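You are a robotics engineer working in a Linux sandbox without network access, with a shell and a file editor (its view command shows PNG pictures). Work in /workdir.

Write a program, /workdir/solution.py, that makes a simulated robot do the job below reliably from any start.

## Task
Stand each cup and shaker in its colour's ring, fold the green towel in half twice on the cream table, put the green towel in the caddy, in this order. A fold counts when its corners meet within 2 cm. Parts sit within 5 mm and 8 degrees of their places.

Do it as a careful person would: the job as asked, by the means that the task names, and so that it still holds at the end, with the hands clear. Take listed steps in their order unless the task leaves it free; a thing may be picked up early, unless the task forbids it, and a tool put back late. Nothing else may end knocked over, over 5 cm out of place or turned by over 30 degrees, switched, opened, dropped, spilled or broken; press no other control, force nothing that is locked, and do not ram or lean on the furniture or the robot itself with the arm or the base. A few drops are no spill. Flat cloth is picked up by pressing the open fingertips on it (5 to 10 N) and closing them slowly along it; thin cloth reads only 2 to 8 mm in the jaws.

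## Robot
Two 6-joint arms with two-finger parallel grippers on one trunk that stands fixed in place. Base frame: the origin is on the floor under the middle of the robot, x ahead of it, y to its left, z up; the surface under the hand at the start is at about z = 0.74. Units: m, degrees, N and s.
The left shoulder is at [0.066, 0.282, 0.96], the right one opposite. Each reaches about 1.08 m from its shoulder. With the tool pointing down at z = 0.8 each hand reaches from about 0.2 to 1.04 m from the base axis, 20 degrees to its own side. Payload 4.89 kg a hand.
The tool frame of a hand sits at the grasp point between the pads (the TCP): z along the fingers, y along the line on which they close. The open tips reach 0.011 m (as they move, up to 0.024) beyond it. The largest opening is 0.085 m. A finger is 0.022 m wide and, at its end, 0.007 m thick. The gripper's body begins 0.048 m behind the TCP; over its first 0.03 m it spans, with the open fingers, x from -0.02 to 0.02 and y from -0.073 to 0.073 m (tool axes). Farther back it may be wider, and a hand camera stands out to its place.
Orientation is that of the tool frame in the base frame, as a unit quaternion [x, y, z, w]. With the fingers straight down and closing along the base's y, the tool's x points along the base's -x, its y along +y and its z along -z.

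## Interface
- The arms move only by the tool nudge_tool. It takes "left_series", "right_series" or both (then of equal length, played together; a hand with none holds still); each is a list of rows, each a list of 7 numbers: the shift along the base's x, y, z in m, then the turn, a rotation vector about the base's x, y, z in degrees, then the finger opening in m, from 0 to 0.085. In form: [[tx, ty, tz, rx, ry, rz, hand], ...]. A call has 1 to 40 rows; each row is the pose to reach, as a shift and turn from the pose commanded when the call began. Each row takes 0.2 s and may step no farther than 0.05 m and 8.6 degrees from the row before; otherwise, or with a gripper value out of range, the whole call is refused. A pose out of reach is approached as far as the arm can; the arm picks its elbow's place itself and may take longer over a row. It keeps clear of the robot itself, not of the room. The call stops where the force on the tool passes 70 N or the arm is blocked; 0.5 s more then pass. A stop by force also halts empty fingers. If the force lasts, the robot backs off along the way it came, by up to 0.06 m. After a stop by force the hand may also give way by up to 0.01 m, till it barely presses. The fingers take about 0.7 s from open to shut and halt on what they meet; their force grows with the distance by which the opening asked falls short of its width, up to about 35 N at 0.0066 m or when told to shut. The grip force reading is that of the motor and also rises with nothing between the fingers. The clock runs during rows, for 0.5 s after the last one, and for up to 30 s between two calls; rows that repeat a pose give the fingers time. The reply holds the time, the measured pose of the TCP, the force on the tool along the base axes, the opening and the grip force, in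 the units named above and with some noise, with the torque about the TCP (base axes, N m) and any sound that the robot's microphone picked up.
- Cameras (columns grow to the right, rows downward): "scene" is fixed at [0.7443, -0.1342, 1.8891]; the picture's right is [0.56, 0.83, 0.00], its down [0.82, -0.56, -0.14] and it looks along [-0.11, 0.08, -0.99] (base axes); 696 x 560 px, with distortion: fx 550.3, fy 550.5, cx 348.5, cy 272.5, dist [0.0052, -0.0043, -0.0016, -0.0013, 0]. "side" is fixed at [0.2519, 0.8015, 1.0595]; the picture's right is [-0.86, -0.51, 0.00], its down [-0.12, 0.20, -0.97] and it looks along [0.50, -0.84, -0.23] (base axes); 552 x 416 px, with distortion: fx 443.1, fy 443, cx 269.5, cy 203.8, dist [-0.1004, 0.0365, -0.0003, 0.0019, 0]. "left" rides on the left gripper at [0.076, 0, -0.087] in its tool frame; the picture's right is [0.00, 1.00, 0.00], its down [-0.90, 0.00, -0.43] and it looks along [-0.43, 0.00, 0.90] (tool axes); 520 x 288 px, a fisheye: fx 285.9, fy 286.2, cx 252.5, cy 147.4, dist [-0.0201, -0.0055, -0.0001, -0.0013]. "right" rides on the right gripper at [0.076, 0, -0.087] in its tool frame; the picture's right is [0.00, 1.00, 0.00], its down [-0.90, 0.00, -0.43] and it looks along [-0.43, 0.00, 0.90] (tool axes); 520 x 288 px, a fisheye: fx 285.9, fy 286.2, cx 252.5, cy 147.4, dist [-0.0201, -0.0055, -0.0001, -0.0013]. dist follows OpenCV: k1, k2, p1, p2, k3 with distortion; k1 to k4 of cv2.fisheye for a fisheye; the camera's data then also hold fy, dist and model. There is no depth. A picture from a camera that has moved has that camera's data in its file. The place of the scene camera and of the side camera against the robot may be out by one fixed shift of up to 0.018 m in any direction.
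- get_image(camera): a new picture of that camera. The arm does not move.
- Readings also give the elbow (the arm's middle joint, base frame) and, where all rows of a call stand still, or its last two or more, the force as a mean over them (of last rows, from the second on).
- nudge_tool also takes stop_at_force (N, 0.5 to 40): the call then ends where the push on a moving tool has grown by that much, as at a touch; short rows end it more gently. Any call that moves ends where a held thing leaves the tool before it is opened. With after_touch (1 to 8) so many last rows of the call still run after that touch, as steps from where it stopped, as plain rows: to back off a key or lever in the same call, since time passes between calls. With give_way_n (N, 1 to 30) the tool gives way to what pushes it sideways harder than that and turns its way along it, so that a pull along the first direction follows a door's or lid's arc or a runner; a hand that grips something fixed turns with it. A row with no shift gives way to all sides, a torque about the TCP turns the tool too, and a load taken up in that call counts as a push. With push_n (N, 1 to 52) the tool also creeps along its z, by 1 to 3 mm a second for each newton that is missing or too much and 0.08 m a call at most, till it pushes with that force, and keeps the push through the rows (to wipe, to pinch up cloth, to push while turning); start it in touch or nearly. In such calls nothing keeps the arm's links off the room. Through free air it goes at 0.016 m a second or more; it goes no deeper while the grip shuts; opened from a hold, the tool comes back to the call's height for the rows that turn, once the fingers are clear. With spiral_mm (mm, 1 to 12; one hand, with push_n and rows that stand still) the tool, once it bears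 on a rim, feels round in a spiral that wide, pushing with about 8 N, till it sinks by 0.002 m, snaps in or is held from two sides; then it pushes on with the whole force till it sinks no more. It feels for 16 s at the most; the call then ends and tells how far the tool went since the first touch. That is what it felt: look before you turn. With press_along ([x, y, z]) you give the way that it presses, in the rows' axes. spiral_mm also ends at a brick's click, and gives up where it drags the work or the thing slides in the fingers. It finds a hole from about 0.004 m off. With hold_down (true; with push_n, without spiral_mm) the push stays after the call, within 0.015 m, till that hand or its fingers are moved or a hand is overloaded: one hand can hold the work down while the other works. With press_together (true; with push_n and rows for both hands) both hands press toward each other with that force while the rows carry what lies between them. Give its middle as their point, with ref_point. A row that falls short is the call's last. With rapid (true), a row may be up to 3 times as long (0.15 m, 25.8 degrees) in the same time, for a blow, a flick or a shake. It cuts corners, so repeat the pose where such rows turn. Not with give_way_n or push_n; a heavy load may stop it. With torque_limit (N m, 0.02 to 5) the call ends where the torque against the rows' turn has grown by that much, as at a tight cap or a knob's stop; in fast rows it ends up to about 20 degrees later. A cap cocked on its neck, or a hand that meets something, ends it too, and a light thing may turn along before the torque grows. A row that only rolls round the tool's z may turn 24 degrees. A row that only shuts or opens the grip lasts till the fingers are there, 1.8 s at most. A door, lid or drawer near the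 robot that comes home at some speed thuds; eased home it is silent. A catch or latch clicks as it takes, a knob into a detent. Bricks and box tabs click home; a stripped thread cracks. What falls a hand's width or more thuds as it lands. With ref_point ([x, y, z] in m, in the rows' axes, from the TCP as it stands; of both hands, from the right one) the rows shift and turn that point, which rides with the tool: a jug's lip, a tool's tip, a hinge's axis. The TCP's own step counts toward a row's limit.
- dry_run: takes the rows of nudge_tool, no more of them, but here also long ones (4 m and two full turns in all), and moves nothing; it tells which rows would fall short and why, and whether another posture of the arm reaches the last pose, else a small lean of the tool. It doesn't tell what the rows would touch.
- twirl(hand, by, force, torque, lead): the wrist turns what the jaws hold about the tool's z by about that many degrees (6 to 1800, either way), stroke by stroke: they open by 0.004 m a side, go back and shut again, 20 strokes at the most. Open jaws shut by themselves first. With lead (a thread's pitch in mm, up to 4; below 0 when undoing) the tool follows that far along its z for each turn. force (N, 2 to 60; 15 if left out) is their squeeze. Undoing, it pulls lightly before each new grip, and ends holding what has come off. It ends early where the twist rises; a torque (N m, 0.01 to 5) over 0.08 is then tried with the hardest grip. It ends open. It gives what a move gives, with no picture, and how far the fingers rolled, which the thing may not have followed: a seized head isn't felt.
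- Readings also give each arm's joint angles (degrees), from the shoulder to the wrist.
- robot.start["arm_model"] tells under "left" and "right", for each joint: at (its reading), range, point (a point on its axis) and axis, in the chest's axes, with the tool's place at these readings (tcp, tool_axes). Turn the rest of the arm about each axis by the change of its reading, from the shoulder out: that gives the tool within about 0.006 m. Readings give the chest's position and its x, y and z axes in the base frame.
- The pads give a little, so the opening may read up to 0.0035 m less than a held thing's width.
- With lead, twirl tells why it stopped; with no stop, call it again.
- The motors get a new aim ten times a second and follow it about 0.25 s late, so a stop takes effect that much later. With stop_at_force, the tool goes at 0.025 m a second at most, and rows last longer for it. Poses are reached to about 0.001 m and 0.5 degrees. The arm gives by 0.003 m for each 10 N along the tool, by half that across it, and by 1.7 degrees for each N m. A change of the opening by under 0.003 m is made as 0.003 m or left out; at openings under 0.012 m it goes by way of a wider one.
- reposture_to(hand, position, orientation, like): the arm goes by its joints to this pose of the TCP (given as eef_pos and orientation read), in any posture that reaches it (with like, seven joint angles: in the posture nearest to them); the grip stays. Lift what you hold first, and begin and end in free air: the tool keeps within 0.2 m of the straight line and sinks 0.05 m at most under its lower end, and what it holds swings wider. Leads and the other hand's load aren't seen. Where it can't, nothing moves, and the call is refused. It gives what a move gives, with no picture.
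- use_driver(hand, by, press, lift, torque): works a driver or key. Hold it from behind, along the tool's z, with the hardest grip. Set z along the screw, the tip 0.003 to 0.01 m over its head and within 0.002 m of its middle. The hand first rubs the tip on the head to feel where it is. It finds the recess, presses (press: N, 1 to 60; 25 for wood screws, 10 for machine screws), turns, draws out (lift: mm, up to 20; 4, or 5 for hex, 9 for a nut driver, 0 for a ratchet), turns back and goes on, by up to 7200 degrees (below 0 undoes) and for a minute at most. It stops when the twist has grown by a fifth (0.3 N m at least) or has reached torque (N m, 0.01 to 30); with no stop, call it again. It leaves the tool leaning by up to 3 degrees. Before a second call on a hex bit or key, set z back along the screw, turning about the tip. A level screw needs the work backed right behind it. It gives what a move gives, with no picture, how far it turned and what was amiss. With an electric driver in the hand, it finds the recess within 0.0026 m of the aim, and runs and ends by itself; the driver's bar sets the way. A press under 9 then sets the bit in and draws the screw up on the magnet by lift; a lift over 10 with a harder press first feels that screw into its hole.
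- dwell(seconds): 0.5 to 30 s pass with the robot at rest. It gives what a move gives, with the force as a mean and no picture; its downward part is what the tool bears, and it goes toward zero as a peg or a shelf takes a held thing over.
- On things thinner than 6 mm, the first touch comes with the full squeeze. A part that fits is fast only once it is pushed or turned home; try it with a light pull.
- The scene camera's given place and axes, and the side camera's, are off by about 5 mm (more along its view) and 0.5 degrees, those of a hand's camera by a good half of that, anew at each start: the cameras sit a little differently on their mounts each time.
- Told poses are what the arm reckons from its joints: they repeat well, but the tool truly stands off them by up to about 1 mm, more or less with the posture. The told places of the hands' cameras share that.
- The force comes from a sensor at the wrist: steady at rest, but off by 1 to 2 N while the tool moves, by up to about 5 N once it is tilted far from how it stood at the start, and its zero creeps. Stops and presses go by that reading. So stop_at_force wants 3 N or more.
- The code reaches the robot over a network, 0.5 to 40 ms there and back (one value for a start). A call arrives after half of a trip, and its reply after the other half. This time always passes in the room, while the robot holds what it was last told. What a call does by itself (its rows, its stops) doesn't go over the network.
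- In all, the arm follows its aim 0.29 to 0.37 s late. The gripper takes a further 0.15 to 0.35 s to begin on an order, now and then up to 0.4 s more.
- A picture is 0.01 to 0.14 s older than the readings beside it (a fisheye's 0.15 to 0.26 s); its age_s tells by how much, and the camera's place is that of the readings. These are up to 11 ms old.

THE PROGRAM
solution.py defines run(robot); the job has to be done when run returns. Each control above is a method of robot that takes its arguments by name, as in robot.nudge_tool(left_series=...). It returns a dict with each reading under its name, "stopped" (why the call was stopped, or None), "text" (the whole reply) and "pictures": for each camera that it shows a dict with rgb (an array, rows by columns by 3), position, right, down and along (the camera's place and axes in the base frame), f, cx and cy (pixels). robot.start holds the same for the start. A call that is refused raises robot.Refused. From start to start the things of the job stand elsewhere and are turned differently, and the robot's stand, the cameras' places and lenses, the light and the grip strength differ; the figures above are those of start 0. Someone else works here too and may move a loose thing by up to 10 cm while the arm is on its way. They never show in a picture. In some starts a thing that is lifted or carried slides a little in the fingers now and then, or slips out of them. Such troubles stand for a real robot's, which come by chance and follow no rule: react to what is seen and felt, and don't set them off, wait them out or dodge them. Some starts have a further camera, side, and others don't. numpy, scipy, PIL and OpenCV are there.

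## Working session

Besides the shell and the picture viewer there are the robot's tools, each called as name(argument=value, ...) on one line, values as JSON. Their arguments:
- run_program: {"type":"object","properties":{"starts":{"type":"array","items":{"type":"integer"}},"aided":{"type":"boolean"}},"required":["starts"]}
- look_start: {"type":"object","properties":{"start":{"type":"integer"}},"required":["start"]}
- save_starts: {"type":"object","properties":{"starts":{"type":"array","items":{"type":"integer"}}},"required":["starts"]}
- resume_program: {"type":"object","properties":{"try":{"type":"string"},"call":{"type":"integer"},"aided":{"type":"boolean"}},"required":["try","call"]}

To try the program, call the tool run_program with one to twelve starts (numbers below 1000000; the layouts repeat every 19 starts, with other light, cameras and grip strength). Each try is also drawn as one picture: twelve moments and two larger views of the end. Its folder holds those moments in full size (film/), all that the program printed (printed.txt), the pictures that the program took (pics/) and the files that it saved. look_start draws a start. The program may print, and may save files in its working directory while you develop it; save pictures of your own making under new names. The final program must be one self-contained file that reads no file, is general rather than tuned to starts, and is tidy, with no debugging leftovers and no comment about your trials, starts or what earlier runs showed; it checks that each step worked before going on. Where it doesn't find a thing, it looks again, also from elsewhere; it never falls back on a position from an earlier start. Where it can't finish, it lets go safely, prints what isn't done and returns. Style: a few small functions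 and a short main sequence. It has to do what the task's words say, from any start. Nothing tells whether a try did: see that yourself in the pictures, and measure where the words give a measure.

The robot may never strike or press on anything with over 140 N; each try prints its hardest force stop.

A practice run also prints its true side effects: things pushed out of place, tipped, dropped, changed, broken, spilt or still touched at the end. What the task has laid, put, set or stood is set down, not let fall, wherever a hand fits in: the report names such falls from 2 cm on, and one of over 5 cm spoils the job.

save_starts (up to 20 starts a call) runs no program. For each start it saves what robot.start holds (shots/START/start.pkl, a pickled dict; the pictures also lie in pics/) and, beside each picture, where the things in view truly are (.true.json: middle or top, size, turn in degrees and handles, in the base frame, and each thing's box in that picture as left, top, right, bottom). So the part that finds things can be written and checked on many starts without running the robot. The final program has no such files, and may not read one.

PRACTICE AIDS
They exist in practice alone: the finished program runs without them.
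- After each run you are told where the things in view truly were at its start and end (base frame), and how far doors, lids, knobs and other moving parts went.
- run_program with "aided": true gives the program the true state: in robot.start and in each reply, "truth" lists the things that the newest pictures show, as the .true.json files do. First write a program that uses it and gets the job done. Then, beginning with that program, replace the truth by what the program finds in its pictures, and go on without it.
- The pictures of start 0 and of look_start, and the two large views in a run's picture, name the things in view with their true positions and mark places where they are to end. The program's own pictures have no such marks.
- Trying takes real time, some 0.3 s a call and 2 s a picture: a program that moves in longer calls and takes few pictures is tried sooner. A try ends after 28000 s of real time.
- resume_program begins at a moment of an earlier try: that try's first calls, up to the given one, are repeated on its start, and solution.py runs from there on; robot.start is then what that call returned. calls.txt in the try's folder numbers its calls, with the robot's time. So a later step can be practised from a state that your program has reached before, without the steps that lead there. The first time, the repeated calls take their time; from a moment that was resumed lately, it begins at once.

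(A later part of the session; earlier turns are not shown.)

```bash
cd /workdir; for s in 0 1 3 4 5 6 9 11 13 15 17 18; do echo "== $s"; grep -E '^(VAR|RES|STATE|EDGE|NOTE (hang|laid)|STOW|MISHAP)' runs/027_start$s/log.txt | sed 's/, /,/g' | cut -c1-230; done
```

```text
== 0
VAR [30,30] [0.048,0.046] {0: False,1: False}
STATE 0 True area 0.89 [2,1,2,4] [-49,-3,-53,-1] true [-100.0,3.0,-99.0,0.0] z [0,2,2,0]
RES tent 0 True w [2,3] drawn [[49,48],[48,51]] true was [[-230,143],[-236,136]] now [[-187,89],[-186,88]] drawn [[43,54],[50,48]]
NOTE hang [[-14,-165,-243],[9,-169,-247],[3,167,-247],[-6,168,-244]]
NOTE laid [[-232,-165],[-230,-168],[-227,168],[-230,170]] [17.0,-19.0] [21.0,-21.0]
STATE 1 False area 1.03 [3,13,3,5] [6,8,6,2] true [3,4,336,337,334,339] z [1,0,0,2]
RES tent 1 True w [3,4] drawn [[38,41],[37,36]] true was [[-164,-167,170,172]] now [[-128,-131,129,131]] drawn [[36,36,40,41]]
NOTE hang [[-32,113,-170],[-8,115,-177],[3,115,-177],[10,117,-172]]
NOTE laid [[-163,115],[-165,116],[-160,115],[-145,119]] [30.0,0.0] [30.0,0.0]
STATE 2 True area 1.03 [8,2,2,3] [2,3,2,4] true [3,16,19,5,5,20] z [4,2,0,0]
STOW [5,17,20,4,7,21] [[-1,-6,3],[-5,-4,0],[-3,-1,-2],[10,9,-2]]
== 1
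VAR [30,52] [0.048,0.046] {0: False,1: True}
STATE 0 True area 0.89 [5,1,3,4] [-56,3,-52,3] true [-98.0,4.0,-97.0,-1.0] z [2,2,2,0]
RES tent 0 True w [2,2] drawn [[50,45],[50,48]] true was [[-237,138],[-239,135]] now [[-190,92],[-187,88]] drawn [[47,46],[52,47]]
NOTE hang [[-24,-164,-241],[21,-165,-245],[6,168,-242],[-10,168,-246]]
NOTE laid [[-230,-164],[-227,-169],[-227,167],[-232,170]] [17.0,-19.0] [21.0,-21.0]
STATE 1 True area 1.02 [3,7,3,4] [4,0,4,6] true [8,5,334,337,331,339] z [5,0,0,1]
RES tent 1 True w [2,4] drawn [[29,29],[31,32]] true was [[-164,-170,167,170]] now [[-130,-141,142,133]] drawn [[34,28,25,37]]
STATE 1 False area 0.79 [5,5,6,4] [-3,-50,5,-49] true [118,122,333,335,356,353] z [2,0,0,2]
MISHAP the towel's corners do not meet
== 3
VAR [30,30] [0.048,0.051] {0: False,1: False}
STATE 0 True area 0.88 [1,3,4,2] [-58,0,-58,4] true [-100.0,1.0,-99.0,0.0] z [2,0,1,3]
RES tent 0 True w [3,2] drawn [[51,48],[51,47]] true was [[-236,136],[-236,137]] now [[-188,87],[-187,89]] drawn [[48,49],[49,48]]
NOTE hang [[9,165,-248],[-13,166,-245],[-15,-167,-242],[17,-168,-246]]
NOTE laid [[-223,167],[-221,165],[-232,-164],[-227,-167]] [7.0,-7.0] [21.0,-21.0]
STATE 1 False area 0.97 [16,7,1,1] [3,-9,5,-7] true [24,7,334,330,331,333] z [0,24,5,1]
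RES tent 1 True w [6,5] drawn [[36,34],[37,38]] true was [[166,164,-165,-168]] now [[129,132,-129,-133]] drawn [[37,32,36,35]]
NOTE hang [[1,109,-182],[7,111,-175],[-28,111,-171],[-8,110,-182]]
NOTE laid [[-166,109],[-147,113],[-159,115],[-168,112]] [30.0,0.0] [30.0,-0.0]
STATE 2 False area 1.02 [7,16,1,4] [9,6,-13,11] true [19,11,4,15,12,21] z [0,0,8,3]
STOW [20,18,3,10,17,22] [[-8,-3,-1],[9,7,-3],[7,1,5],[-9,-5,1]]
== 4
VAR [30,52] [0.048,0.051] {0: False,1: False}
STATE 0 True area 0.87 [7,1,1,1] [-58,-1,-58,-1] true [-99.0,-1.0,-99.0,3.0] z [5,0,6,2]
RES tent 0 True w [2,2] drawn [[50,51],[47,49]] true was [[-233,140],[-236,137]] now [[-187,87],[-186,89]] drawn [[46,53],[50,48]]
NOTE hang [[89,129,-221],[84,131,-221],[-16,-162,-237],[17,-165,-245]]
NOTE laid [[-220,176],[-223,174],[-229,-157],[-229,-161]] [7.0,-7.0] [21.0,-21.0]
STATE 1 True area 0.99 [4,6,1,3] [3,-8,9,-2] true [8,13,337,330,333,335] z [0,6,12,0]
RES tent 1 True w [6,4] drawn [[39,40],[41,40]] true was [[171,168,-162,-167]] now [[131,128,-127,-130]] drawn [[40,40,35,36]]
NOTE hang [[4,102,-182],[7,109,-173],[-36,101,-169],[-10,105,-182]]
NOTE laid [[-174,105],[-155,112],[-166,110],[-175,106]] [52.0,0.0] [52.0,0.0]
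STATE 2 False area 1.04 [9,11,13,6] [3,5,7,9] true [20,15,3,18,17,21] z [0,0,14,2]
STOW [24,21,2,18,22,25] [[-9,-5,-4],[10,11,-4],[7,-1,10],[-9,-6,-2]]
== 5
VAR [30,30] [0.048,0.046] {0: True,1: False}
STATE 0 True area 0.90 [12,7,4,3] [-46,1,-54,3] true [-96.0,-1.0,-106.0,-5.0] z [3,2,7,0]
RES tent 0 True w [2,3] drawn [[44,52],[48,45]] true was [[-229,137],[-243,133]] now [[-188,89],[-188,90]] drawn [[41,48],[55,43]]
STATE 0 False area 0.69 [6,4,4,6] [-139,-12,-133,-5] true [-196.0,1.0,-195.0,-6.0] z [3,2,4,0]
STATE 0 False area 0.85 [1,6,3,28] [-71,7,-67,-1] true [-135.0,3.0,-106.0,-7.0] z [9,1,0,2]
STATE 0 True area 0.90 [6,5,2,3] [-53,3,-49,6] true [-98.0,1.0,-101.0,-4.0] z [3,3,8,0]
RES tent 0 True w [2,3] drawn [[44,46],[51,50]] true was [[-235,136],[-239,135]] now [[-190,86],[-187,89]] drawn [[45,50],[52,46]]
NOTE hang [[-6,-168,-243],[15,-168,-245],[13,167,-245],[-4,162,-245]]
NOTE laid [[-232,-166],[-230,-166],[-227,169],[-230,164]] [12.0,-18.0] [21.0,-21.0]
STATE 1 True area 1.03 [4,8,3,4] [2,5,6,6] true [5,5,330,336,335,331] z [5,0,0,1]
RES tent 1 True w [5,5] drawn [[36,37],[37,35]] true was [[-167,-168,168,163]] now [[-128,-129,131,124]] drawn [[39,39,37,40]]
NOTE hang [[-25,114,-173],[-15,116,-176],[-14,115,-178],[-7,112,-170]]
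NOTE laid [[-164,116],[-164,118],[-163,117],[-143,121]] [30.0,-0.0] [30.0,0.0]
STATE 2 True area 1.03 [7,2,6,5] [3,3,1,6] true [5,21,22,2,7,21] z [9,4,2,3]
STOW [9,22,17,1,10,22] [[0,-4,4],[-7,-3,-2],[-7,-2,-3],[13,8,0]]
== 6
VAR [30,52] [0.048,0.046] {0: False,1: False}
STATE 0 True area 0.90 [9,0,8,1] [-57,1,-47,5] true [-99.0,1.0,-103.0,-1.0] z [0,3,7,0]
RES tent 0 True w [2,2] drawn [[51,42],[47,51]] true was [[-242,127],[-230,142]] now [[-190,88],[-188,88]] drawn [[52,39],[43,55]]
NOTE hang [[-16,-168,-243],[11,-168,-247],[15,167,-244],[2,163,-247]]
NOTE laid [[-231,-162],[-223,-163],[-207,176],[-220,172]] [6.0,5.0] [21.0,-21.0]
STATE 1 True area 1.01 [4,8,1,1] [8,0,3,-4] true [8,13,334,338,338,334] z [2,0,0,0]
RES tent 1 True w [3,4] drawn [[38,33],[31,35]] true was [[-167,-167,171,167]] now [[-129,-134,139,130]] drawn [[38,33,32,37]]
NOTE hang [[-15,111,-172],[-38,-23,-204],[11,65,-205],[-1,108,-172]]
NOTE laid [[-166,111],[-234,0],[-203,42],[-154,115]] [52.0,0.0] [52.0,0.0]
STATE 2 False area 1.13 [57,9,5,5] [13,5,-6,53] true [131,88,13,52,79,140] z [3,1,0,0]
MISHAP the towel's corners do not meet
== 9
VAR [30,30] [0.048,0.051] {0: False,1: True}
STATE 0 True area 0.90 [3,2,7,2] [-52,4,-52,3] true [-99.0,2.0,-97.0,-5.0] z [0,2,2,2]
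RES tent 0 True w [3,3] drawn [[47,48],[50,47]] true was [[-237,138],[-237,136]] now [[-190,89],[-187,89]] drawn [[47,49],[50,47]]
NOTE hang [[-14,-161,-243],[14,-170,-245],[8,165,-245],[-9,168,-247]]
NOTE laid [[-232,-162],[-229,-169],[-231,166],[-233,169]] [21.0,-21.0] [21.0,-21.0]
STATE 1 True area 1.02 [2,5,3,1] [6,-2,6,4] true [9,5,331,335,327,339] z [3,0,0,2]
RES tent 1 True w [2,3] drawn [[35,37],[35,35]] true was [[-160,-168,168,171]] now [[-125,-134,132,133]] drawn [[35,34,36,38]]
STATE 1 False area 0.38 [38,4,19,1] [5,-80,-79,-90] true [283,250,315,334,437,351] z [247,0,0,234]
MISHAP the towel's corners do not meet
== 11
VAR [30,52] [0.048,0.051] {0: False,1: False}
STATE 0 True area 0.89 [1,4,5,1] [-45,1,-59,3] true [-103.0,3.0,-95.0,2.0] z [0,3,2,0]
RES tent 0 False w [2,3] drawn [[51,52],[58,41]] true was [[-235,142],[-238,131]] now [[-187,90],[-184,89]] drawn [[48,52],[54,42]]
STATE 0 False area 0.69 [2,4,3,5] [-140,-13,-132,-9] true [-201.0,2.0,-196.0,0.0] z [0,3,2,0]
STATE 0 True area 0.89 [1,4,2,1] [-54,8,-65,1] true [-99.0,4.0,-99.0,1.0] z [1,2,0,2]
RES tent 0 True w [3,2] drawn [[46,50],[49,51]] true was [[-233,140],[-239,134]] now [[-190,87],[-189,80]] drawn [[43,53],[50,54]]
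NOTE hang [[17,-172,-239],[-11,-167,-245],[-6,170,-244],[14,161,-245]]
NOTE laid [[-219,-174],[-228,-170],[-233,168],[-228,162]] [21.0,-21.0] [21.0,-21.0]
STATE 1 False area 0.98 [8,10,0,1] [13,-11,6,-8] true [11,8,337,338,343,332] z [0,6,1,0]
RES tent 1 False w [2,2] drawn [[20,34],[47,30]] true was [[-174,-169,169,163]] now [[-154,-139,132,137]] drawn [[20,30,37,27]]
STATE 1 False area 0.21 [16,0,19,4] [-148,-165,-145,-123] true [12,10,332,330,333,330] z [0,5,1,0]
MISHAP the arms were stopped on their way
== 13
VAR [30,30] [0.048,0.046] {0: False,1: False}
MISHAP the towel lies in a heap
== 15
VAR [30,52] [0.048,0.046] {0: False,1: False}
STATE 0 True area 0.88 [3,1,0,4] [-56,1,-64,0] true [-105.0,-7.0,-100.0,2.0] z [3,18,5,2]
RES tent 0 True w [3,2] drawn [[44,45],[47,49]] true was [[-235,132],[-235,137]] now [[-181,87],[-187,89]] drawn [[54,45],[48,48]]
NOTE hang [[17,166,-246],[-15,163,-241],[-12,-167,-241],[16,-167,-246]]
NOTE laid [[-215,173],[-215,166],[-229,-160],[-227,-163]] [4.0,-4.0] [21.0,-21.0]
STATE 1 True area 0.98 [11,8,0,1] [8,-10,4,-8] true [20,11,337,327,333,331] z [0,19,10,0]
RES tent 1 True w [4,4] drawn [[41,37],[33,35]] true was [[169,162,-165,-168]] now [[132,125,-127,-130]] drawn [[36,38,38,38]]
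NOTE hang [[-6,100,-178],[18,101,-168],[-23,100,-170],[-8,100,-178]]
NOTE laid [[-170,102],[-151,110],[-165,107],[-171,103]] [52.0,0.0] [52.0,-0.0]
STATE 2 False area 1.04 [8,12,10,6] [5,7,6,4] true [21,11,3,17,11,22] z [0,0,9,2]
STOW [24,13,3,21,14,25] [[-7,-3,-3],[13,10,-4],[2,-3,8],[-7,-5,-1]]
== 17
VAR [30,30] [0.048,0.051] {0: False,1: False}
STATE 0 True area 0.90 [6,1,3,1] [-49,5,-53,5] true [-99.0,2.0,-97.0,0.0] z [0,2,2,0]
RES tent 0 True w [2,3] drawn [[51,48],[49,51]] true was [[-238,137],[-236,138]] now [[-189,88],[-189,88]] drawn [[49,49],[47,50]]
NOTE hang [[-15,-166,-244],[19,-167,-245],[12,166,-245],[-7,166,-245]]
NOTE laid [[-232,-163],[-228,-167],[-224,170],[-227,171]] [14.0,-8.0] [21.0,-21.0]
STATE 1 True area 1.02 [3,6,3,1] [6,-1,6,2] true [6,3,335,337,333,338] z [3,0,0,1]
RES tent 1 True w [6,5] drawn [[40,38],[35,37]] true was [[-165,-169,168,169]] now [[-125,-130,131,130]] drawn [[40,39,37,39]]
NOTE hang [[-21,114,-173],[-9,115,-182],[-8,114,-183],[9,115,-177]]
NOTE laid [[-160,118],[-166,119],[-165,116],[-148,119]] [30.0,0.0] [30.0,-0.0]
STATE 2 True area 1.04 [2,7,6,6] [-1,8,3,5] true [7,18,13,4,9,18] z [6,2,0,0]
STOW [10,18,12,2,12,16] [[3,-2,4],[-6,-2,0],[-7,-3,-2],[8,6,-3]]
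== 18
VAR [30,52] [0.048,0.051] {0: False,1: True}
STATE 0 True area 0.87 [2,7,9,1] [-62,4,-57,-2] true [-100.0,-9.0,-100.0,2.0] z [2,0,12,2]
RES tent 0 True w [2,3] drawn [[54,45],[46,51]] true was [[-242,130],[-232,140]] now [[-187,86],[-188,87]] drawn [[55,44],[44,53]]
NOTE hang [[14,171,-245],[-3,159,-244],[-12,-170,-245],[24,-161,-242]]
NOTE laid [[-220,176],[-226,164],[-231,-163],[-212,-146]] [13.0,-8.0] [21.0,-21.0]
STATE 1 False area 0.97 [7,5,1,1] [11,-12,2,-12] true [14,31,322,328,340,310] z [0,3,16,0]
RES tent 1 True w [5,5] drawn [[39,46],[35,36]] true was [[172,160,-168,-150]] now [[124,107,-127,-112]] drawn [[48,53,41,37]]
STATE 1 False area 0.91 [13,13,3,0] [10,-23,2,-23] true [15,27,316,297,311,303] z [0,2,1,0]
RES tent 1 True w [2,3] drawn [[43,41],[39,34]] true was [[160,148,-146,-155]] now [[128,111,-106,-113]] drawn [[32,37,39,42]]
NOTE hang [[9,109,-175],[14,87,-164],[-34,66,-162],[4,92,-168]]
NOTE laid [[-161,111],[-128,93],[-163,57],[-167,107]] [52.0,0.0] [52.0,0.0]
STATE 2 False area 0.93 [7,15,10,7] [-12,9,-30,5] true [38,50,7,51,54,41] z [2,0,5,0]
MISHAP the towel's corners do not meet
```

```bash
cd /workdir && ls && wc -l src/*.py && cat src/cloth.py
```

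```text
build.sh
calib011.pkl
claim
head.py
hook0.py
hook9.py
hookn.py
hookp.py
hookq.py
hookr.py
hooks.py
hookt.py
last.sh
lib.py
mont.py
pics
runs
shots
shots.py
solution.py
src
start0
starts.py
sumlog.py
t_cad.py
t_cell.py
t_col.py
t_crop.py
t_crop2.py
t_dbg.py
t_dims.py
t_dims2.py
t_edge.py
t_fake.py
t_find.py
t_fing.py
t_flat.py
t_hue.py
t_m.py
t_mid.py
t_o.py
t_pin.py
t_plan.py
t_reach.py
t_rel.py
t_ring.py
t_s9.py
t_spine.py
t_start.py
t_stripe.py
t_table.py
t_tail.py
t_trail.py
t_v9.py
truth.txt
tu.py
tw.py
v
    67 src/caddy.py
    92 src/cloth.py
   113 src/cloth_old.py
    75 src/cloth_v3.py
    93 src/cloth_v4.py
   241 src/core.py
    59 src/dev.py
    46 src/exp1.py
    46 src/exp10.py
    69 src/exp11.py
    86 src/exp12.py
    45 src/exp13.py
    60 src/exp2.py
   100 src/exp3.py
    44 src/exp4.py
    41 src/exp5.py
    41 src/exp6.py
    60 src/exp7.py
    40 src/exp8.py
    64 src/exp9.py
   217 src/handle.py
    43 src/move.py
    18 src/p1.py
    15 src/p2.py
    20 src/p3.py
    17 src/p4.py
     6 src/p5.py
   199 src/pieces.py
    31 src/plan.py
    19 src/px.py
    23 src/res.py
   141 src/room.py
   410 src/towel.py
   283 src/towel_old.py
   372 src/towel_v2.py
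   416 src/towel_v3.py
   348 src/towel_v4.py
     8 src/tr.py
   240 src/vision.py
  4308 total


# ---------------------------------------------------------------- seeing the towel

LONG, SHORT = 0.472, 0.333
DIAGONAL = np.hypot(LONG, SHORT)


def filled(green):
    return cv2.morphologyEx(green.astype(np.uint8), cv2.MORPH_CLOSE, disc(6))


class Outline:
    """The towel's shape on the table, as all the views together leave it."""

    def __init__(self, views, table, least=0.002):
        self.grid = grid = Grid(table, TABLE_HALF + 0.02, 0.002)
        clear, like = (np.array([grid.view(v.picture, image(v), TABLE_Z + 0.002) for v in views])
                       for image in (lambda v: v.clear, lambda v: v.likeness("towel")))
        hidden = clear < 0.99
        nearest = np.argmin([norm(grid.xy - v.picture["position"][:2]) for v in views] + 9 * hidden, axis=0)
        self.green = np.take_along_axis(like * ~hidden, nearest[None], axis=0)[0]
        patches = filled(self.green > 0.5)
        for green, unknown in zip(like, hidden):
            patches &= cv2.dilate(filled((green > 0.3) | unknown), disc(2))
        contours = cv2.findContours(patches, cv2.RETR_EXTERNAL, cv2.CHAIN_APPROX_NONE)[0]
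        if not contours or max(map(cv2.contourArea, contours)) * grid.cell ** 2 < least:
            raise Mishap("the towel is not in view")
        contour = max(contours, key=cv2.contourArea)
        self.mask = cv2.drawContours(np.zeros_like(patches), [contour], -1, 1, -1)
        self.rim = grid.xy[contour[:, 0, 1], contour[:, 0, 0]]
        self.points = grid.xy[self.mask > 0]
        self.area = len(self.points) * grid.cell ** 2
        self.centre = self.points.mean(axis=0)

    def inward(self, tip):
        return unit(self.points[norm(self.points - tip) < 0.045].mean(axis=0) - tip)

    def squareness(self, tip):
        """Up to 1, how much that tip looks like a corner of the towel that lies flat and free."""
        around = Grid((0, 0), 0.04, 0.002).xy.reshape(-1, 2)
        around = around[norm(around) < 0.04]
        inside = unit(around) @ self.inward(tip) > np.sqrt(0.5)
        spots = tip + around - 0.003 * self.inward(tip)
        return np.where(inside, self.grid.read(self.green, spots), -self.grid.read(self.mask, spots)).sum() / inside.sum()

    def tips(self):
        """The points that stick out, those most like a free corner first."""
        tips = np.unique(self.rim[np.argmax(heading(np.arange(0, 360, 10)) @ self.rim.T, axis=1)], axis=0)
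        return sorted(tips, key=lambda tip: -self.squareness(tip) - 2 * norm(tip - self.centre))

    def stripe_bearing(self, xy):
        """Which way, from -90 to 90, the stripes run around that point."""
        gx, gy = np.gradient(cv2.GaussianBlur(self.green, (0, 0), 1.0)) * cv2.erode(self.mask, disc(3))
        near = norm(self.grid.xy - xy) < 0.07
        return bearing([(gy * gy - gx * gx)[near].sum(), -2 * (gx * gy)[near].sum()]) / 2

    def corners(self):
        """Where its four straight sides meet, counterclockwise and starting with a longer side."""
        body = self.grid.xy[cv2.morphologyEx(self.mask, cv2.MORPH_OPEN, disc(14)) > 0]
        box = cv2.boxPoints(cv2.minAreaRect((body if len(body) else self.rim).astype(np.float32))).astype(float)
        box = np.roll(box, int(norm(box[1] - box[0]) < norm(box[2] - box[1])), axis=0)
        normals, levels = [], []
        for a, b in zip(box, np.roll(box, -1, axis=0)):
            along, inside = (self.rim - a) @ unit(b - a), (self.rim - a) @ across(unit(b - a))
            side = self.rim[(abs(inside - 0.02) < 0.03) & (abs(along - norm(b - a) / 2) < 0.38 * norm(b - a))]
            line = cv2.fitLine(1000 * (side if len(side) > 9 else np.array([a, b])), cv2.DIST_L1, 0, 0.01, 0.01).ravel()
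            normals.append(across(line[:2]))
            levels.append(normals[-1] @ line[2:] / 1000 - np.sign(normals[-1] @ (self.centre - a)) * self.grid.cell / 2)
        return np.array([np.linalg.lstsq([normals[i - 1], normals[i]], [levels[i - 1], levels[i]])[0] for i in range(4)], float)

    def flaws(self, long, short):
        """How much is missing at each corner, and by how much each side differs from that of such a rectangle."""
        corners = self.corners()
        return cKDTree(self.points).query(corners)[0], norm(np.roll(corners, -1, axis=0) - corners) - (long, short, long, short)

    def near_corners(self):
        """The corners, left and right, of the end that faces the robot."""
        return {h: self.rim[np.argmax(self.rim @ heading(180 - 45 * SIDE[h]))] for h in HANDS}

    def long_sides(self):
        """The longer sides, left and right, each as its near and its far corner."""
        sides = sorted(self.corners().reshape(2, 2, 2), key=lambda side: -side[:, 1].sum())
        return {h: side[np.argsort(side[:, 0])] for h, side in zip(HANDS, sides)}


def reach_along_edge(view, spot, inward, ahead):
    """How far the towel lies on the table behind that spot of its edge, and how far ahead of it."""
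    steps = np.arange(-1.0, 1.0, 0.004)[:, None] * ahead
    points = at_height(spot + steps[:, None] + np.arange(0.012, 0.04, 0.003)[:, None] * inward, TABLE_Z + 0.003)
    green = np.quantile(sample(view.likeness("towel") * view.clear, project(view.picture, points)), 0.7, axis=1) > 0.5
    return norm(steps[green][[0, -1]]) if green.any() else np.zeros(2)
```

```bash
cd /workdir && cat src/towel.py && cat src/exp13.py
```

```text
# ---------------------------------------------------------------- holding the towel

PRESS = 7.0
TIP_INSET = 0.042
EDGE_INSET = 0.014
FLAP = 0.05
CLEAN_TIP = 0.6


@dataclass(frozen=True, eq=False)
class Pinch:
    """Where the fingers meet on the cloth, and the bearing from there into it, across which they close."""
    xy: np.ndarray
    inward: float
    opening: float = 0.052
    yaw: float = 0.0
    splay: float = 45.0

    def suited(self, hand, aim):
        """The pinch with the wrist set so that it has room to bring the cloth round to that bearing."""
        best = facing(hand, self.xy) - wrap(aim - self.inward) / 2
        return replace(self, yaw=self.inward + 180 * np.round((best - self.inward) / 180))

    def pose(self, height):
        return pose(self.xy, TABLE_Z + tip_reach(self.opening) + height, self.yaw, self.opening)

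    def possible(self, room, hand):
        floor = 0.012 if room.in_caddy(self.xy) else 0.006
        return risk(hand, self.pose(floor)[None], room.table, room.clouds())[0] < 3


def corner_pinch(outline, tip):
    return Pinch(tip + TIP_INSET * outline.inward(tip), bearing(outline.inward(tip)))


def edge_pinch(spot, inward, opening=0.048):
    """The pinch that raises a pleat square to the edge at that spot."""
    return Pinch(spot + EDGE_INSET * unit(inward), bearing(inward), opening, bearing(inward), 0.0)


def holding(room):
    return [h for h in HANDS if room.at[h][6] == 0 and room.width(h) > 0.0005]


def hover(room, pinches):
    if not all(p.possible(room, h) for h, p in pinches.items()):
        raise Mishap("the towel lies where it cannot be pinched")
    room.move({h: [opened(over(room.at[h]), p.opening), p.pose(0.14)] for h, p in pinches.items()})
    if any(norm(room.at[h][:3] - p.pose(0.14)[:3]) > 0.01 for h, p in pinches.items()):
        raise Mishap("the arms were stopped on their way")
    room.pinches.update(pinches)


def press(room, pinches, force=PRESS):
    """Lowers the open fingertips until each hand presses on the cloth with about that force."""
    room.move({h: [p.pose(0.025)] for h, p in pinches.items()}, hold=2)
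    free = {h: room.force(h)[2] for h in pinches}
    room.move({h: [p.pose(0.0)] for h, p in pinches.items()}, step=0.005, stop_at_force=5)
    for _ in range(12):
        excess = {h: room.force(h)[2] - free[h] - force for h in pinches}
        if max(map(abs, excess.values())) < 1.8:
            return
        room.move({h: [raised(room.at[h], 0.0004 * e)] for h, e in excess.items()})


def nip(room, pinches):
    """Presses the open fingertips on the towel, closes them slowly along it as their reach grows, and lifts a little."""
    press(room, pinches)
    ends = np.append(np.linspace(max(p.opening for p in pinches.values()), 0.013, 5)[1:], 0)
    widths = {h: np.append(p.opening, ends) for h, p in pinches.items()}
    rises = {h: tip_reach((w[1:] + w[:-1]) / 2) - tip_reach(w[0]) for h, w in widths.items()}
    room.move({h: [opened(raised(room.at[h], z), w) for z, w in zip(rises[h], ends)] for h in pinches})
    room.move({h: [raised(room.at[h], 0.015)] for h in pinches}, step=0.02)


def pinch(room, pinches):
    """Gets hold of the towel with each of {hand: Pinch}."""
    hover(room, pinches)
    for _ in range(3):
        nip(room, pinches)
        pinches = {h: replace(p, xy=p.xy + 0.006 * heading(p.inward), opening=min(p.opening + 0.01, FULL_OPEN))
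                   for h, p in pinches.items() if h not in holding(room)}
        if not pinches:
            return
    raise Mishap("the towel was not caught")


def hold_pose(room, hand, xy, z, inward, lean=(0.0, 0.0)):
    """The pose in which the cloth leaves that hand at the bearing inward."""
    middle, grip = facing(hand, xy), room.pinches[hand]
    return pose(xy, z, middle + np.clip(wrap(grip.yaw + inward - grip.inward - middle), -158, 158), 0, lean)


def abreast(way):
    """The bearing from the right hand to the left when they stand in a line across that way."""
    return (way + 90) % 180


def inward_of(hand, way, splay):
    """The bearing of the cloth from a hand of a pair that goes that way: toward the other hand, and back by splay."""
    to_other = abreast(way) + 180 * (hand == "left")
    return to_other + splay * np.sign(wrap(way + 180 - to_other))


def pair(room, centre, z, span, way, lean=0.0):
    """Both hands side by side about that centre, set to go that way and leaning into it."""
    return {h: hold_pose(room, h, centre + SIDE[h] * span / 2 * heading(abreast(way)), z,
                         inward_of(h, way, room.pinches[h].splay), lean * heading(way)) for h in HANDS}


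def span_of(room):
    return norm(room.at["left"][:2] - room.at["right"][:2])


def carry(room, *stages, **options):
    """Moves through the stages, each {hand: pose}, and checks that the towel stays in the fingers."""
    held = holding(room)
    paths = {h: [eased(h, stage[h], room.table) for stage in stages] for h in stages[0]}
    for _ in range(4):
        stop = room.move(paths, **options)
        if holding(room) != held:
            raise Mishap("the towel slipped")
        if "left the tool" not in (stop or ""):
            return stop
        left = min(sum(norm(q[:3] - path[-1][:3]) < norm(room.at[h][:3] - path[-1][:3]) for q in path) for h, path in paths.items())
        paths = {h: path[-max(left, 1):] for h, path in paths.items()}
    return stop


def lift(room, z):
    if any(room.at[h][2] < z - 0.01 for h in holding(room)):
        carry(room, {h: raised(room.at[h], max(z - room.at[h][2], 0)) for h in holding(room)})


def trailing(hang, height=0.011, run_up=0.1):
    """Points (how far back, z) that draw cloth which hangs that far over the table, without slack, till the fingertips are at that height."""
    down = np.linspace(0.0, hang - height, 8)
    down = np.append(-0.03, down) if run_up else down
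    ahead = hang * (1 - np.minimum(1 - down / hang, 1) ** 1.7) + run_up * np.sqrt(ramp(down, -0.03, down[-1]))
    return list(zip(ahead[-1] - ahead, TABLE_Z + tip_reach(0) + hang - down))


def release(room, hands, z=0.775, opening=0.02):
    """Sets down what these hands hold of the towel and draws them back along the fingers."""
    if any(room.at[h][2] > z + 0.003 for h in hands):
        room.move({h: [raised(room.at[h], min(z - room.at[h][2], 0))] for h in hands}, step=0.02, stop_at_force=8)
    room.grip(hands, opening)
    backs = {h: shifted(room.at[h], rotation(room.at[h]).apply([0, 0, -0.05])) for h in hands}
    room.move({h: [q, eased(h, pose(q, max(q[2], TRAVEL_Z), q[5], opening), room.table)] for h, q in backs.items()})


def lay(room, stages):
    """Hangs the towel between the hands at the first stage, lets it come to rest and draws it through the others."""
    lift(room, stages[0]["left"][2] - 0.12)
    turn_abreast(room, stages[0])
    room.robot.dwell(seconds=0.5)
    carry(room, *stages[1:], step=0.03)


def stretch(room, centre, z, span, way):
    """Lifts the towel between the hands and parts them till it is taut, by that span at most; returns how far."""
    lift(room, z - 0.12)
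    turn_abreast(room, pair(room, centre, z, min(span_of(room), 0.8 * span), way))
    carry(room, pair(room, centre, z, span, way), step=0.003, stop_at_force=3)
    NOTE('span', span_of(room))
    return span_of(room)


def turn_abreast(room, goal):
    """Brings both hands to their goals while their line turns and changes its length evenly."""
    ends = [np.array([poses["right"], poses["left"]]) for poses in (room.at, goal)]
    lines = [(bearing(q[1] - q[0]), norm(q[1, :2] - q[0, :2])) for q in ends]
    stages = []
    for t in (0.25, 0.5, 0.75, 1.0):
        q, (way, length) = ((1 - t) * np.array(a) + t * np.array(b) for a, b in (ends, lines))
        q[:, :2] = q[:, :2].mean(axis=0) + np.outer((-0.5, 0.5), length * heading(way))
        stages.append(dict(right=q[0], left=q[1]))
    carry(room, *stages)


# ---------------------------------------------------------------- spreading the towel

def lane(room):
    """The y of the middle of the free strip between the caddy and the board."""
    x, y = room.grid.xy[:, 0, 0], room.grid.xy[0, :, 1]
    free = room.clearance()[abs(x - room.table[0] - 0.065) < 0.12].min(axis=0)
    return y[np.argmax(np.minimum(free, 0.21) - 0.2 * abs(y - room.caddy.centre[1] - 0.42))]


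def look_at_towel(room, xy, hands=HANDS):
    xy = np.clip(xy, (0.33, room.table[1] - 0.2), room.table + (0.2, 0.35))
    room.move({h: [over(room.at[h]), eased(h, pose(xy + (0, SIDE[h] * 0.17), 1.06, -90 * SIDE[h]), room.table)] for h in hands})
    return outline_in(room, room.look(*hands))


def outline_in(room, views):
    room.note_flat_things(views)
    shakers = [piece.cloud() for piece in room.others() if piece.colour == "green"]
    return Outline([view.without(shakers) for view in views], room.table)


def find_towel(room):
    return look_at_towel(room, outline_in(room, room.overview()).centre)


def pinch_a_tip(room, outline):
    """Pinches the likeliest corner that a hand can get at, or else any part of the towel."""
    inner = outline.points[np.argsort(norm(outline.points - outline.centre))[::200]]
    for grip in [corner_pinch(outline, tip) for tip in outline.tips()] + [Pinch(xy, 0.0) for xy in inner]:
        for hand in sorted(HANDS, key=lambda h: norm(shoulder(h)[:2] - grip.xy)):
            grip = grip.suited(hand, grip.inward)
            if grip.possible(room, hand):
                room.park(OTHER[hand])
                return pinch(room, {hand: grip})
    raise Failed("the towel is out of reach")


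def take_tail(room, hand):
    """Hangs the towel from this hand, trails it over the table and pinches its far tip with the other."""
    side, other = SIDE[hand], OTHER[hand]
    x, y = max(room.table[0] - 0.22, 0.42), np.clip(lane(room), -0.08, 0.0)
    stages = [{hand: hold_pose(room, hand, (x, y + side * (0.42 - back)), z, -90 * side)} for back, z in trailing(DIAGONAL - TIP_INSET - 0.016, 0.2)]
    for attempt in range(3):
        room.go(other, over(room.at[other]), eased(other, pose((x, y - side * 0.45), 1.0, 90 * side), room.table))
        lift(room, 1.15)
        carry(room, {hand: hold_pose(room, hand, (x, y), 1.33, -90 * side)}, stages[0])
        carry(room, *stages[1:], step=0.035)
        outline = look_at_towel(room, (x, y - side * 0.03), [other])
        tip = outline.rim[np.argmax(norm(outline.rim - room.at[hand][:2]))]
        NOTE('tail', hand, outline.squareness(tip), norm(tip - room.at[hand][:2]), tip)
        if outline.squareness(tip) > CLEAN_TIP:
            break
    pinch(room, {other: corner_pinch(outline, tip).suited(other, 90 * side)})


def take_diagonal(room):
    """From one hand's hold on the towel, gets hold of two opposite corners."""
    hand, span = holding(room)[0], DIAGONAL - 2 * TIP_INSET - 0.02
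    for _ in range(4):
        take_tail(room, hand)
        room.pinches = {h: replace(p, splay=0.0) for h, p in room.pinches.items()}
        centre = np.array([max(room.table[0] - 0.22, 0.45), lane(room)])
        if stretch(room, centre, 0.97, span, 180) > span - 0.015:
            return
        carry(room, pair(room, centre, 0.85, span_of(room) - 0.03, 180))
        release(room, [hand], 0.85)
        hand = OTHER[hand]
    raise Mishap("the towel is tangled")


def ear_near(outline, spot):
    return max(outline.tips(), key=lambda tip: outline.squareness(tip) - 4 * norm(tip - spot))


def take_short_edge(room):
    """Lays the towel doubled along the held diagonal, and moves one hand to the corner that then lies on top."""
    end, span = np.array([max(room.table[0] - 0.28, 0.43), max(lane(room), -0.1)]), span_of(room)
    for attempt in range(3):
        lay(room, [pair(room, end + (back, 0), z, span, 180) for back, z in trailing(0.27, 0.035)])
        outline = outline_in(room, room.look("scene"))
        keeper = "left" if outline.stripe_bearing(end + (0.08, 0)) < 0 else "right"
        spot = end + (0.26, 0.1 * SIDE[keeper])
        ear = ear_near(outline, spot)
        NOTE('ear', keeper, outline.stripe_bearing(end + (0.08, 0)), outline.squareness(ear), ear - spot, ear)
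        if outline.squareness(ear) - 4 * norm(ear - spot) > CLEAN_TIP - 0.25:
            break
    other = OTHER[keeper]
    release(room, [other], 0.8)
    outline = look_at_towel(room, ear, [other])
    ear = ear_near(outline, ear)
    NOTE('ear2', outline.squareness(ear), norm(ear - room.at[keeper][:2]), ear)
    along = turned(outline.inward(ear), 45 * SIDE[other])
    room.pinches[keeper] = replace(room.pinches[keeper], splay=45.0)
    pinch(room, {other: edge_pinch(ear + FLAP * turned(along, -90 * SIDE[other]), along).suited(other, -90 * SIDE[other])})


def lay_flat(room, span):
    """Lays the towel out, away from the robot, from the held ends of a short edge; returns where its middle lies."""
    centre = np.array([max(room.table[0] - 0.115, 0.62), lane(room)])
    hang = LONG - FLAP - 0.015
    lay(room, [pair(room, centre + (hang - LONG / 2 - back, 0), z, span, 0) for back, z in trailing(hang)])
    release(room, HANDS)
    return centre


def spread(room):
    """Lays the towel out from any state, by way of a diagonal."""
    if not holding(room):
        pinch_a_tip(room, find_towel(room))
    take_diagonal(room)
    take_short_edge(room)
    return lay_flat(room, stretch(room, np.array([0.5, lane(room)]), 1.0, SHORT - 0.03, 0) - 0.012)


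def turn_over(room, outline):
    """Lays the spread towel out again, from the end that faces the robot."""
    tips = outline.near_corners()
    if norm(tips["left"] - tips["right"]) < 0.7 * SHORT:
        raise Mishap("the towel lies in a heap")
    along = unit(tips["left"] - tips["right"])
    pinch(room, {h: edge_pinch(tips[h] - FLAP * across(along), -SIDE[h] * along) for h in HANDS})
    return lay_flat(room, span_of(room))


# ---------------------------------------------------------------- folding the towel and putting it away

SIZES = ((LONG, SHORT), (SHORT, LONG / 2), (LONG / 2, SHORT / 2))
FOLD_WAYS = (315, 0)
FOLD_LEANS = [30, 50]
FOLD_OPENINGS = [0.048, 0.048]


def is_shaped(outline, folds, tolerance, flap=0.0):
    """Whether the outline is the rectangle that the towel makes when folded that often, but for a flap turned over at one end."""
    gaps, errors = outline.flaws(*SIZES[folds])
    return gaps.max() < tolerance and errors.max() < tolerance and (errors + (flap, 0, flap, 0)).min() > -tolerance


def checked(room, spot, folds):
    outline = look_at_towel(room, spot)
    if not is_shaped(outline, folds, 0.012):
        raise Mishap("the towel's corners do not meet")
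    return outline


def lift_by_middle(room, outline, folds):
    """Pinches both ends of the halving line and lifts them a little; sets them down again unless both halves follow evenly."""
    half, sides = SIZES[folds][0] / 2, outline.long_sides()
    spots = {h: (near + far) / 2 if folds else near + half * unit(far - near) for h, (near, far) in sides.items()}
    along = unit(spots["left"] - spots["right"])
    pinches = {h: edge_pinch(spots[h], -SIDE[h] * along, FOLD_OPENINGS[folds]) for h in HANDS}
    hover(room, pinches)
    nip(room, pinches)
    room.move({h: [raised(room.at[h], half / 3 - 0.015)] for h in HANDS}, step=0.02)
    drawn = np.array([norm(sides[h] - spots[h]) - reach_along_edge(view, spots[h], -SIDE[h] * along, -half * across(along))
                      for h, view in zip(HANDS, room.look(*HANDS))])
    if EVEN(room, folds, drawn, sides, spots, np.ptp(drawn, axis=1).max() < 0.011 and drawn.min() > 0.025
            and len(holding(room)) == 2 and max(map(room.width, HANDS)) < 0.008):
        return True
    release(room, HANDS)
    return False


def smooth(room, outline):
    """Presses a hand on each half of the doubled towel and draws them apart."""
    near, far = outline.long_sides()["right"]
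    outward = {h: SIDE[h] * unit(far - near) for h in HANDS}
    spots = {h: edge_pinch(outline.centre + 0.1 * outward[h], -outward[h], FULL_OPEN) for h in HANDS}
    hover(room, spots)
    press(room, spots, 4.0)
    room.move({h: [shifted(room.at[h], 0.06 * outward[h])] for h in HANDS}, step=0.005, push_n=4.0)
    room.at = {h: room.measured(h) for h in HANDS}


def lay_doubled(room, folds):
    """Lifts the towel by the held ends of its halving line, and trails both halves onto the table."""
    way, half, span = FOLD_WAYS[folds], SIZES[folds][0] / 2, span_of(room)
    centre = np.array([max(room.table[0] - 0.12, 0.56) - 0.08 * folds, lane(room)])
    hang = half - 0.015
    lay(room, [pair(room, centre + (hang - half / 2 - back) * heading(way), z, span, way, FOLD_LEANS[folds] * ramp(z, 0.88, 0.79))
               for back, z in trailing(hang)])
    BEFORE_RELEASE(room, way)
    release(room, HANDS)
    return checked(room, centre, folds + 1)


def fold_once(room):
    spot = turn_over(room, look_at_towel(room, spread(room)))
    for _ in range(6):
        outline = look_at_towel(room, spot)
        if not is_shaped(outline, 0, 0.014, 1.3 * FLAP):
            spot = turn_over(room, outline)
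        elif lift_by_middle(room, outline, 0):
            return lay_doubled(room, 0)
    raise Mishap("the towel does not come to lie flat")


def fold_again(room, outline):
    for _ in range(4):
        if lift_by_middle(room, outline, 1):
            return lay_doubled(room, 1)
        smooth(room, outline)
        outline = checked(room, outline.centre, 1)
    raise Mishap("the doubled towel was not caught in its middle")


def stow(room, outline):
    """Draws the folded towel by its closed corner over the caddy's wall into the compartment."""
    corners, half, inset = outline.corners(), np.array(SIZES[2][::-1]) * (0.5, -0.5), 0.02
    way = room.caddy.yaw + bearing(half)
    lead = np.argmax(corners @ heading(-45))
    inward = unit(unit(corners[(lead + 1) % 4] - corners[lead]) + unit(corners[lead - 1] - corners[lead]))
    aim = bearing(inward) + wrap(way - bearing(corners[lead] - corners[lead - 2]))
    room.park("left")
    pinch(room, {"right": Pinch(corners[lead] + inset * inward, bearing(inward), 0.06).suited("right", aim)})
    end = room.caddy.world(COMPARTMENT + half) + (0.006 - inset) * heading(way)
    carry(room, *({"right": hold_pose(room, "right", end - back * heading(way), z, aim)}
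                  for back, z in ((0.37, 0.84), (0.12, 0.84), (0, 0.785))), step=0.02)
    release(room, ["right"], 0.785)


def let_go_of_towel(room):
    """Sets down whatever the hands hold of the towel, in the middle of the table."""
    held = holding(room)
    if held:
        by = np.array([max(room.table[0] - 0.15, 0.5), lane(room)]) - np.mean([room.at[h][:2] for h in held], axis=0)
        room.move({h: [over(room.at[h]), shifted(over(room.at[h]), by)] for h in held})
        release(room, held, 0.8)
IDX = {s: i for i, s in enumerate([0, 1, 3, 4, 5, 6, 9, 11, 13, 15, 17, 18])}.get(START, 0)
FOLD_LEANS[1] = (30, 52)[IDX % 2]
FOLD_OPENINGS[1] = (0.046, 0.051)[IDX // 2 % 2]
FORCE = {0: IDX in (4,), 1: IDX in (1, 6, 11)}
class Enough(Exception): pass
def EVEN(room, folds, drawn, sides, spots, verdict):
    u = -across(unit(spots['left'] - spots['right'])); c = tc(room); v = across(u)
    if folds == 0: true = [np.sort((c[np.argsort(-SIDE[h] * c @ v)[:2]] - spots[h]) @ u) for h in HANDS]; was = [np.sort((LAST['c'][np.argsort(-SIDE[h] * LAST['c'] @ v)[:2]] - spots[h]) @ u) for h in HANDS]
    else: true, was = [(c - spots['left']) @ u], [(LAST['c'] - spots['left']) @ u]
    log('RES tent', folds, verdict, 'w', mm([room.width(h) for h in HANDS]), 'drawn', mm(drawn), 'true was', mm(was), 'now', mm(true), 'drawn', mm(abs(np.array(was)) - abs(np.array(true))))
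    if FORCE[folds]: FORCE[folds] = False; return False
    return verdict
_look = look_at_towel
def look_at_towel(room, xy, hands=HANDS):
    if room.reply['t'] > 420: raise Enough()
    o = _look(room, xy, hands); LAST['c'] = tc(room); return o
_shaped = is_shaped
def is_shaped(outline, folds, tolerance, flap=0.0):
    r = _shaped(outline, folds, tolerance, flap); c = tc3(ROOM[0])
    log('STATE', folds, r, 'area %.2f' % (outline.area / np.prod(SIZES[folds])), *map(mm, outline.flaws(*SIZES[folds])), 'true', apart(c) if folds else errs(c[:, :2])[0], 'z', mm(c[:, 2] - 0.741))
    return r or (folds > 0 and max(apart(c)[:2]) < 45)
_turn = turn_abreast
def turn_abreast(room, goal):
    _turn(room, goal)
    if 'doubled' in TAG[0]:
        room.pictures('scene', *HANDS); c = tc3(room); m = (room.at['left'][:3] + room.at['right'][:3]) / 2
        way = bearing(room.at['left'] - room.at['right']) - 90
        log('NOTE hang', [mm(np.append(turned(p[:2] - m[:2], -way), p[2] - m[2])) for p in c])
def BEFORE_RELEASE(room, way):
    room.pictures('scene', *HANDS); c = tc(room); m = (room.at['left'][:2] + room.at['right'][:2]) / 2
    log('NOTE laid', [mm(turned(p - m, -way)) for p in c], np.round(room.at['left'][3:5]), np.round(room.at['right'][3:5]))
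trace('lift_by_middle', 'smooth', 'checked', 'let_go_of_towel')
ROOM = []
def run(robot):
    room = Room(Spy(robot)); ROOM.append(room); room.overview(); pickle.dump((room.table, room.white, room.mount), open('room.pkl', 'wb')); locate_caddy(room)
    log('VAR', FOLD_LEANS, FOLD_OPENINGS, FORCE)
    while room.reply['t'] < 230:
        try:
            TAG[0] = 'T'
            stow(room, fold_again(room, fold_once(room)))
            TAG[0] = 'T end'; look_around(room, room.caddy.world(COMPARTMENT), 0.28, [0, 90]); c = tc3(room); log('STOW', apart(c), mm(c - c.mean(0)))
            return
        except Mishap as e:
            log('MISHAP', e); let_go_of_towel(room)
        except Enough: return
```

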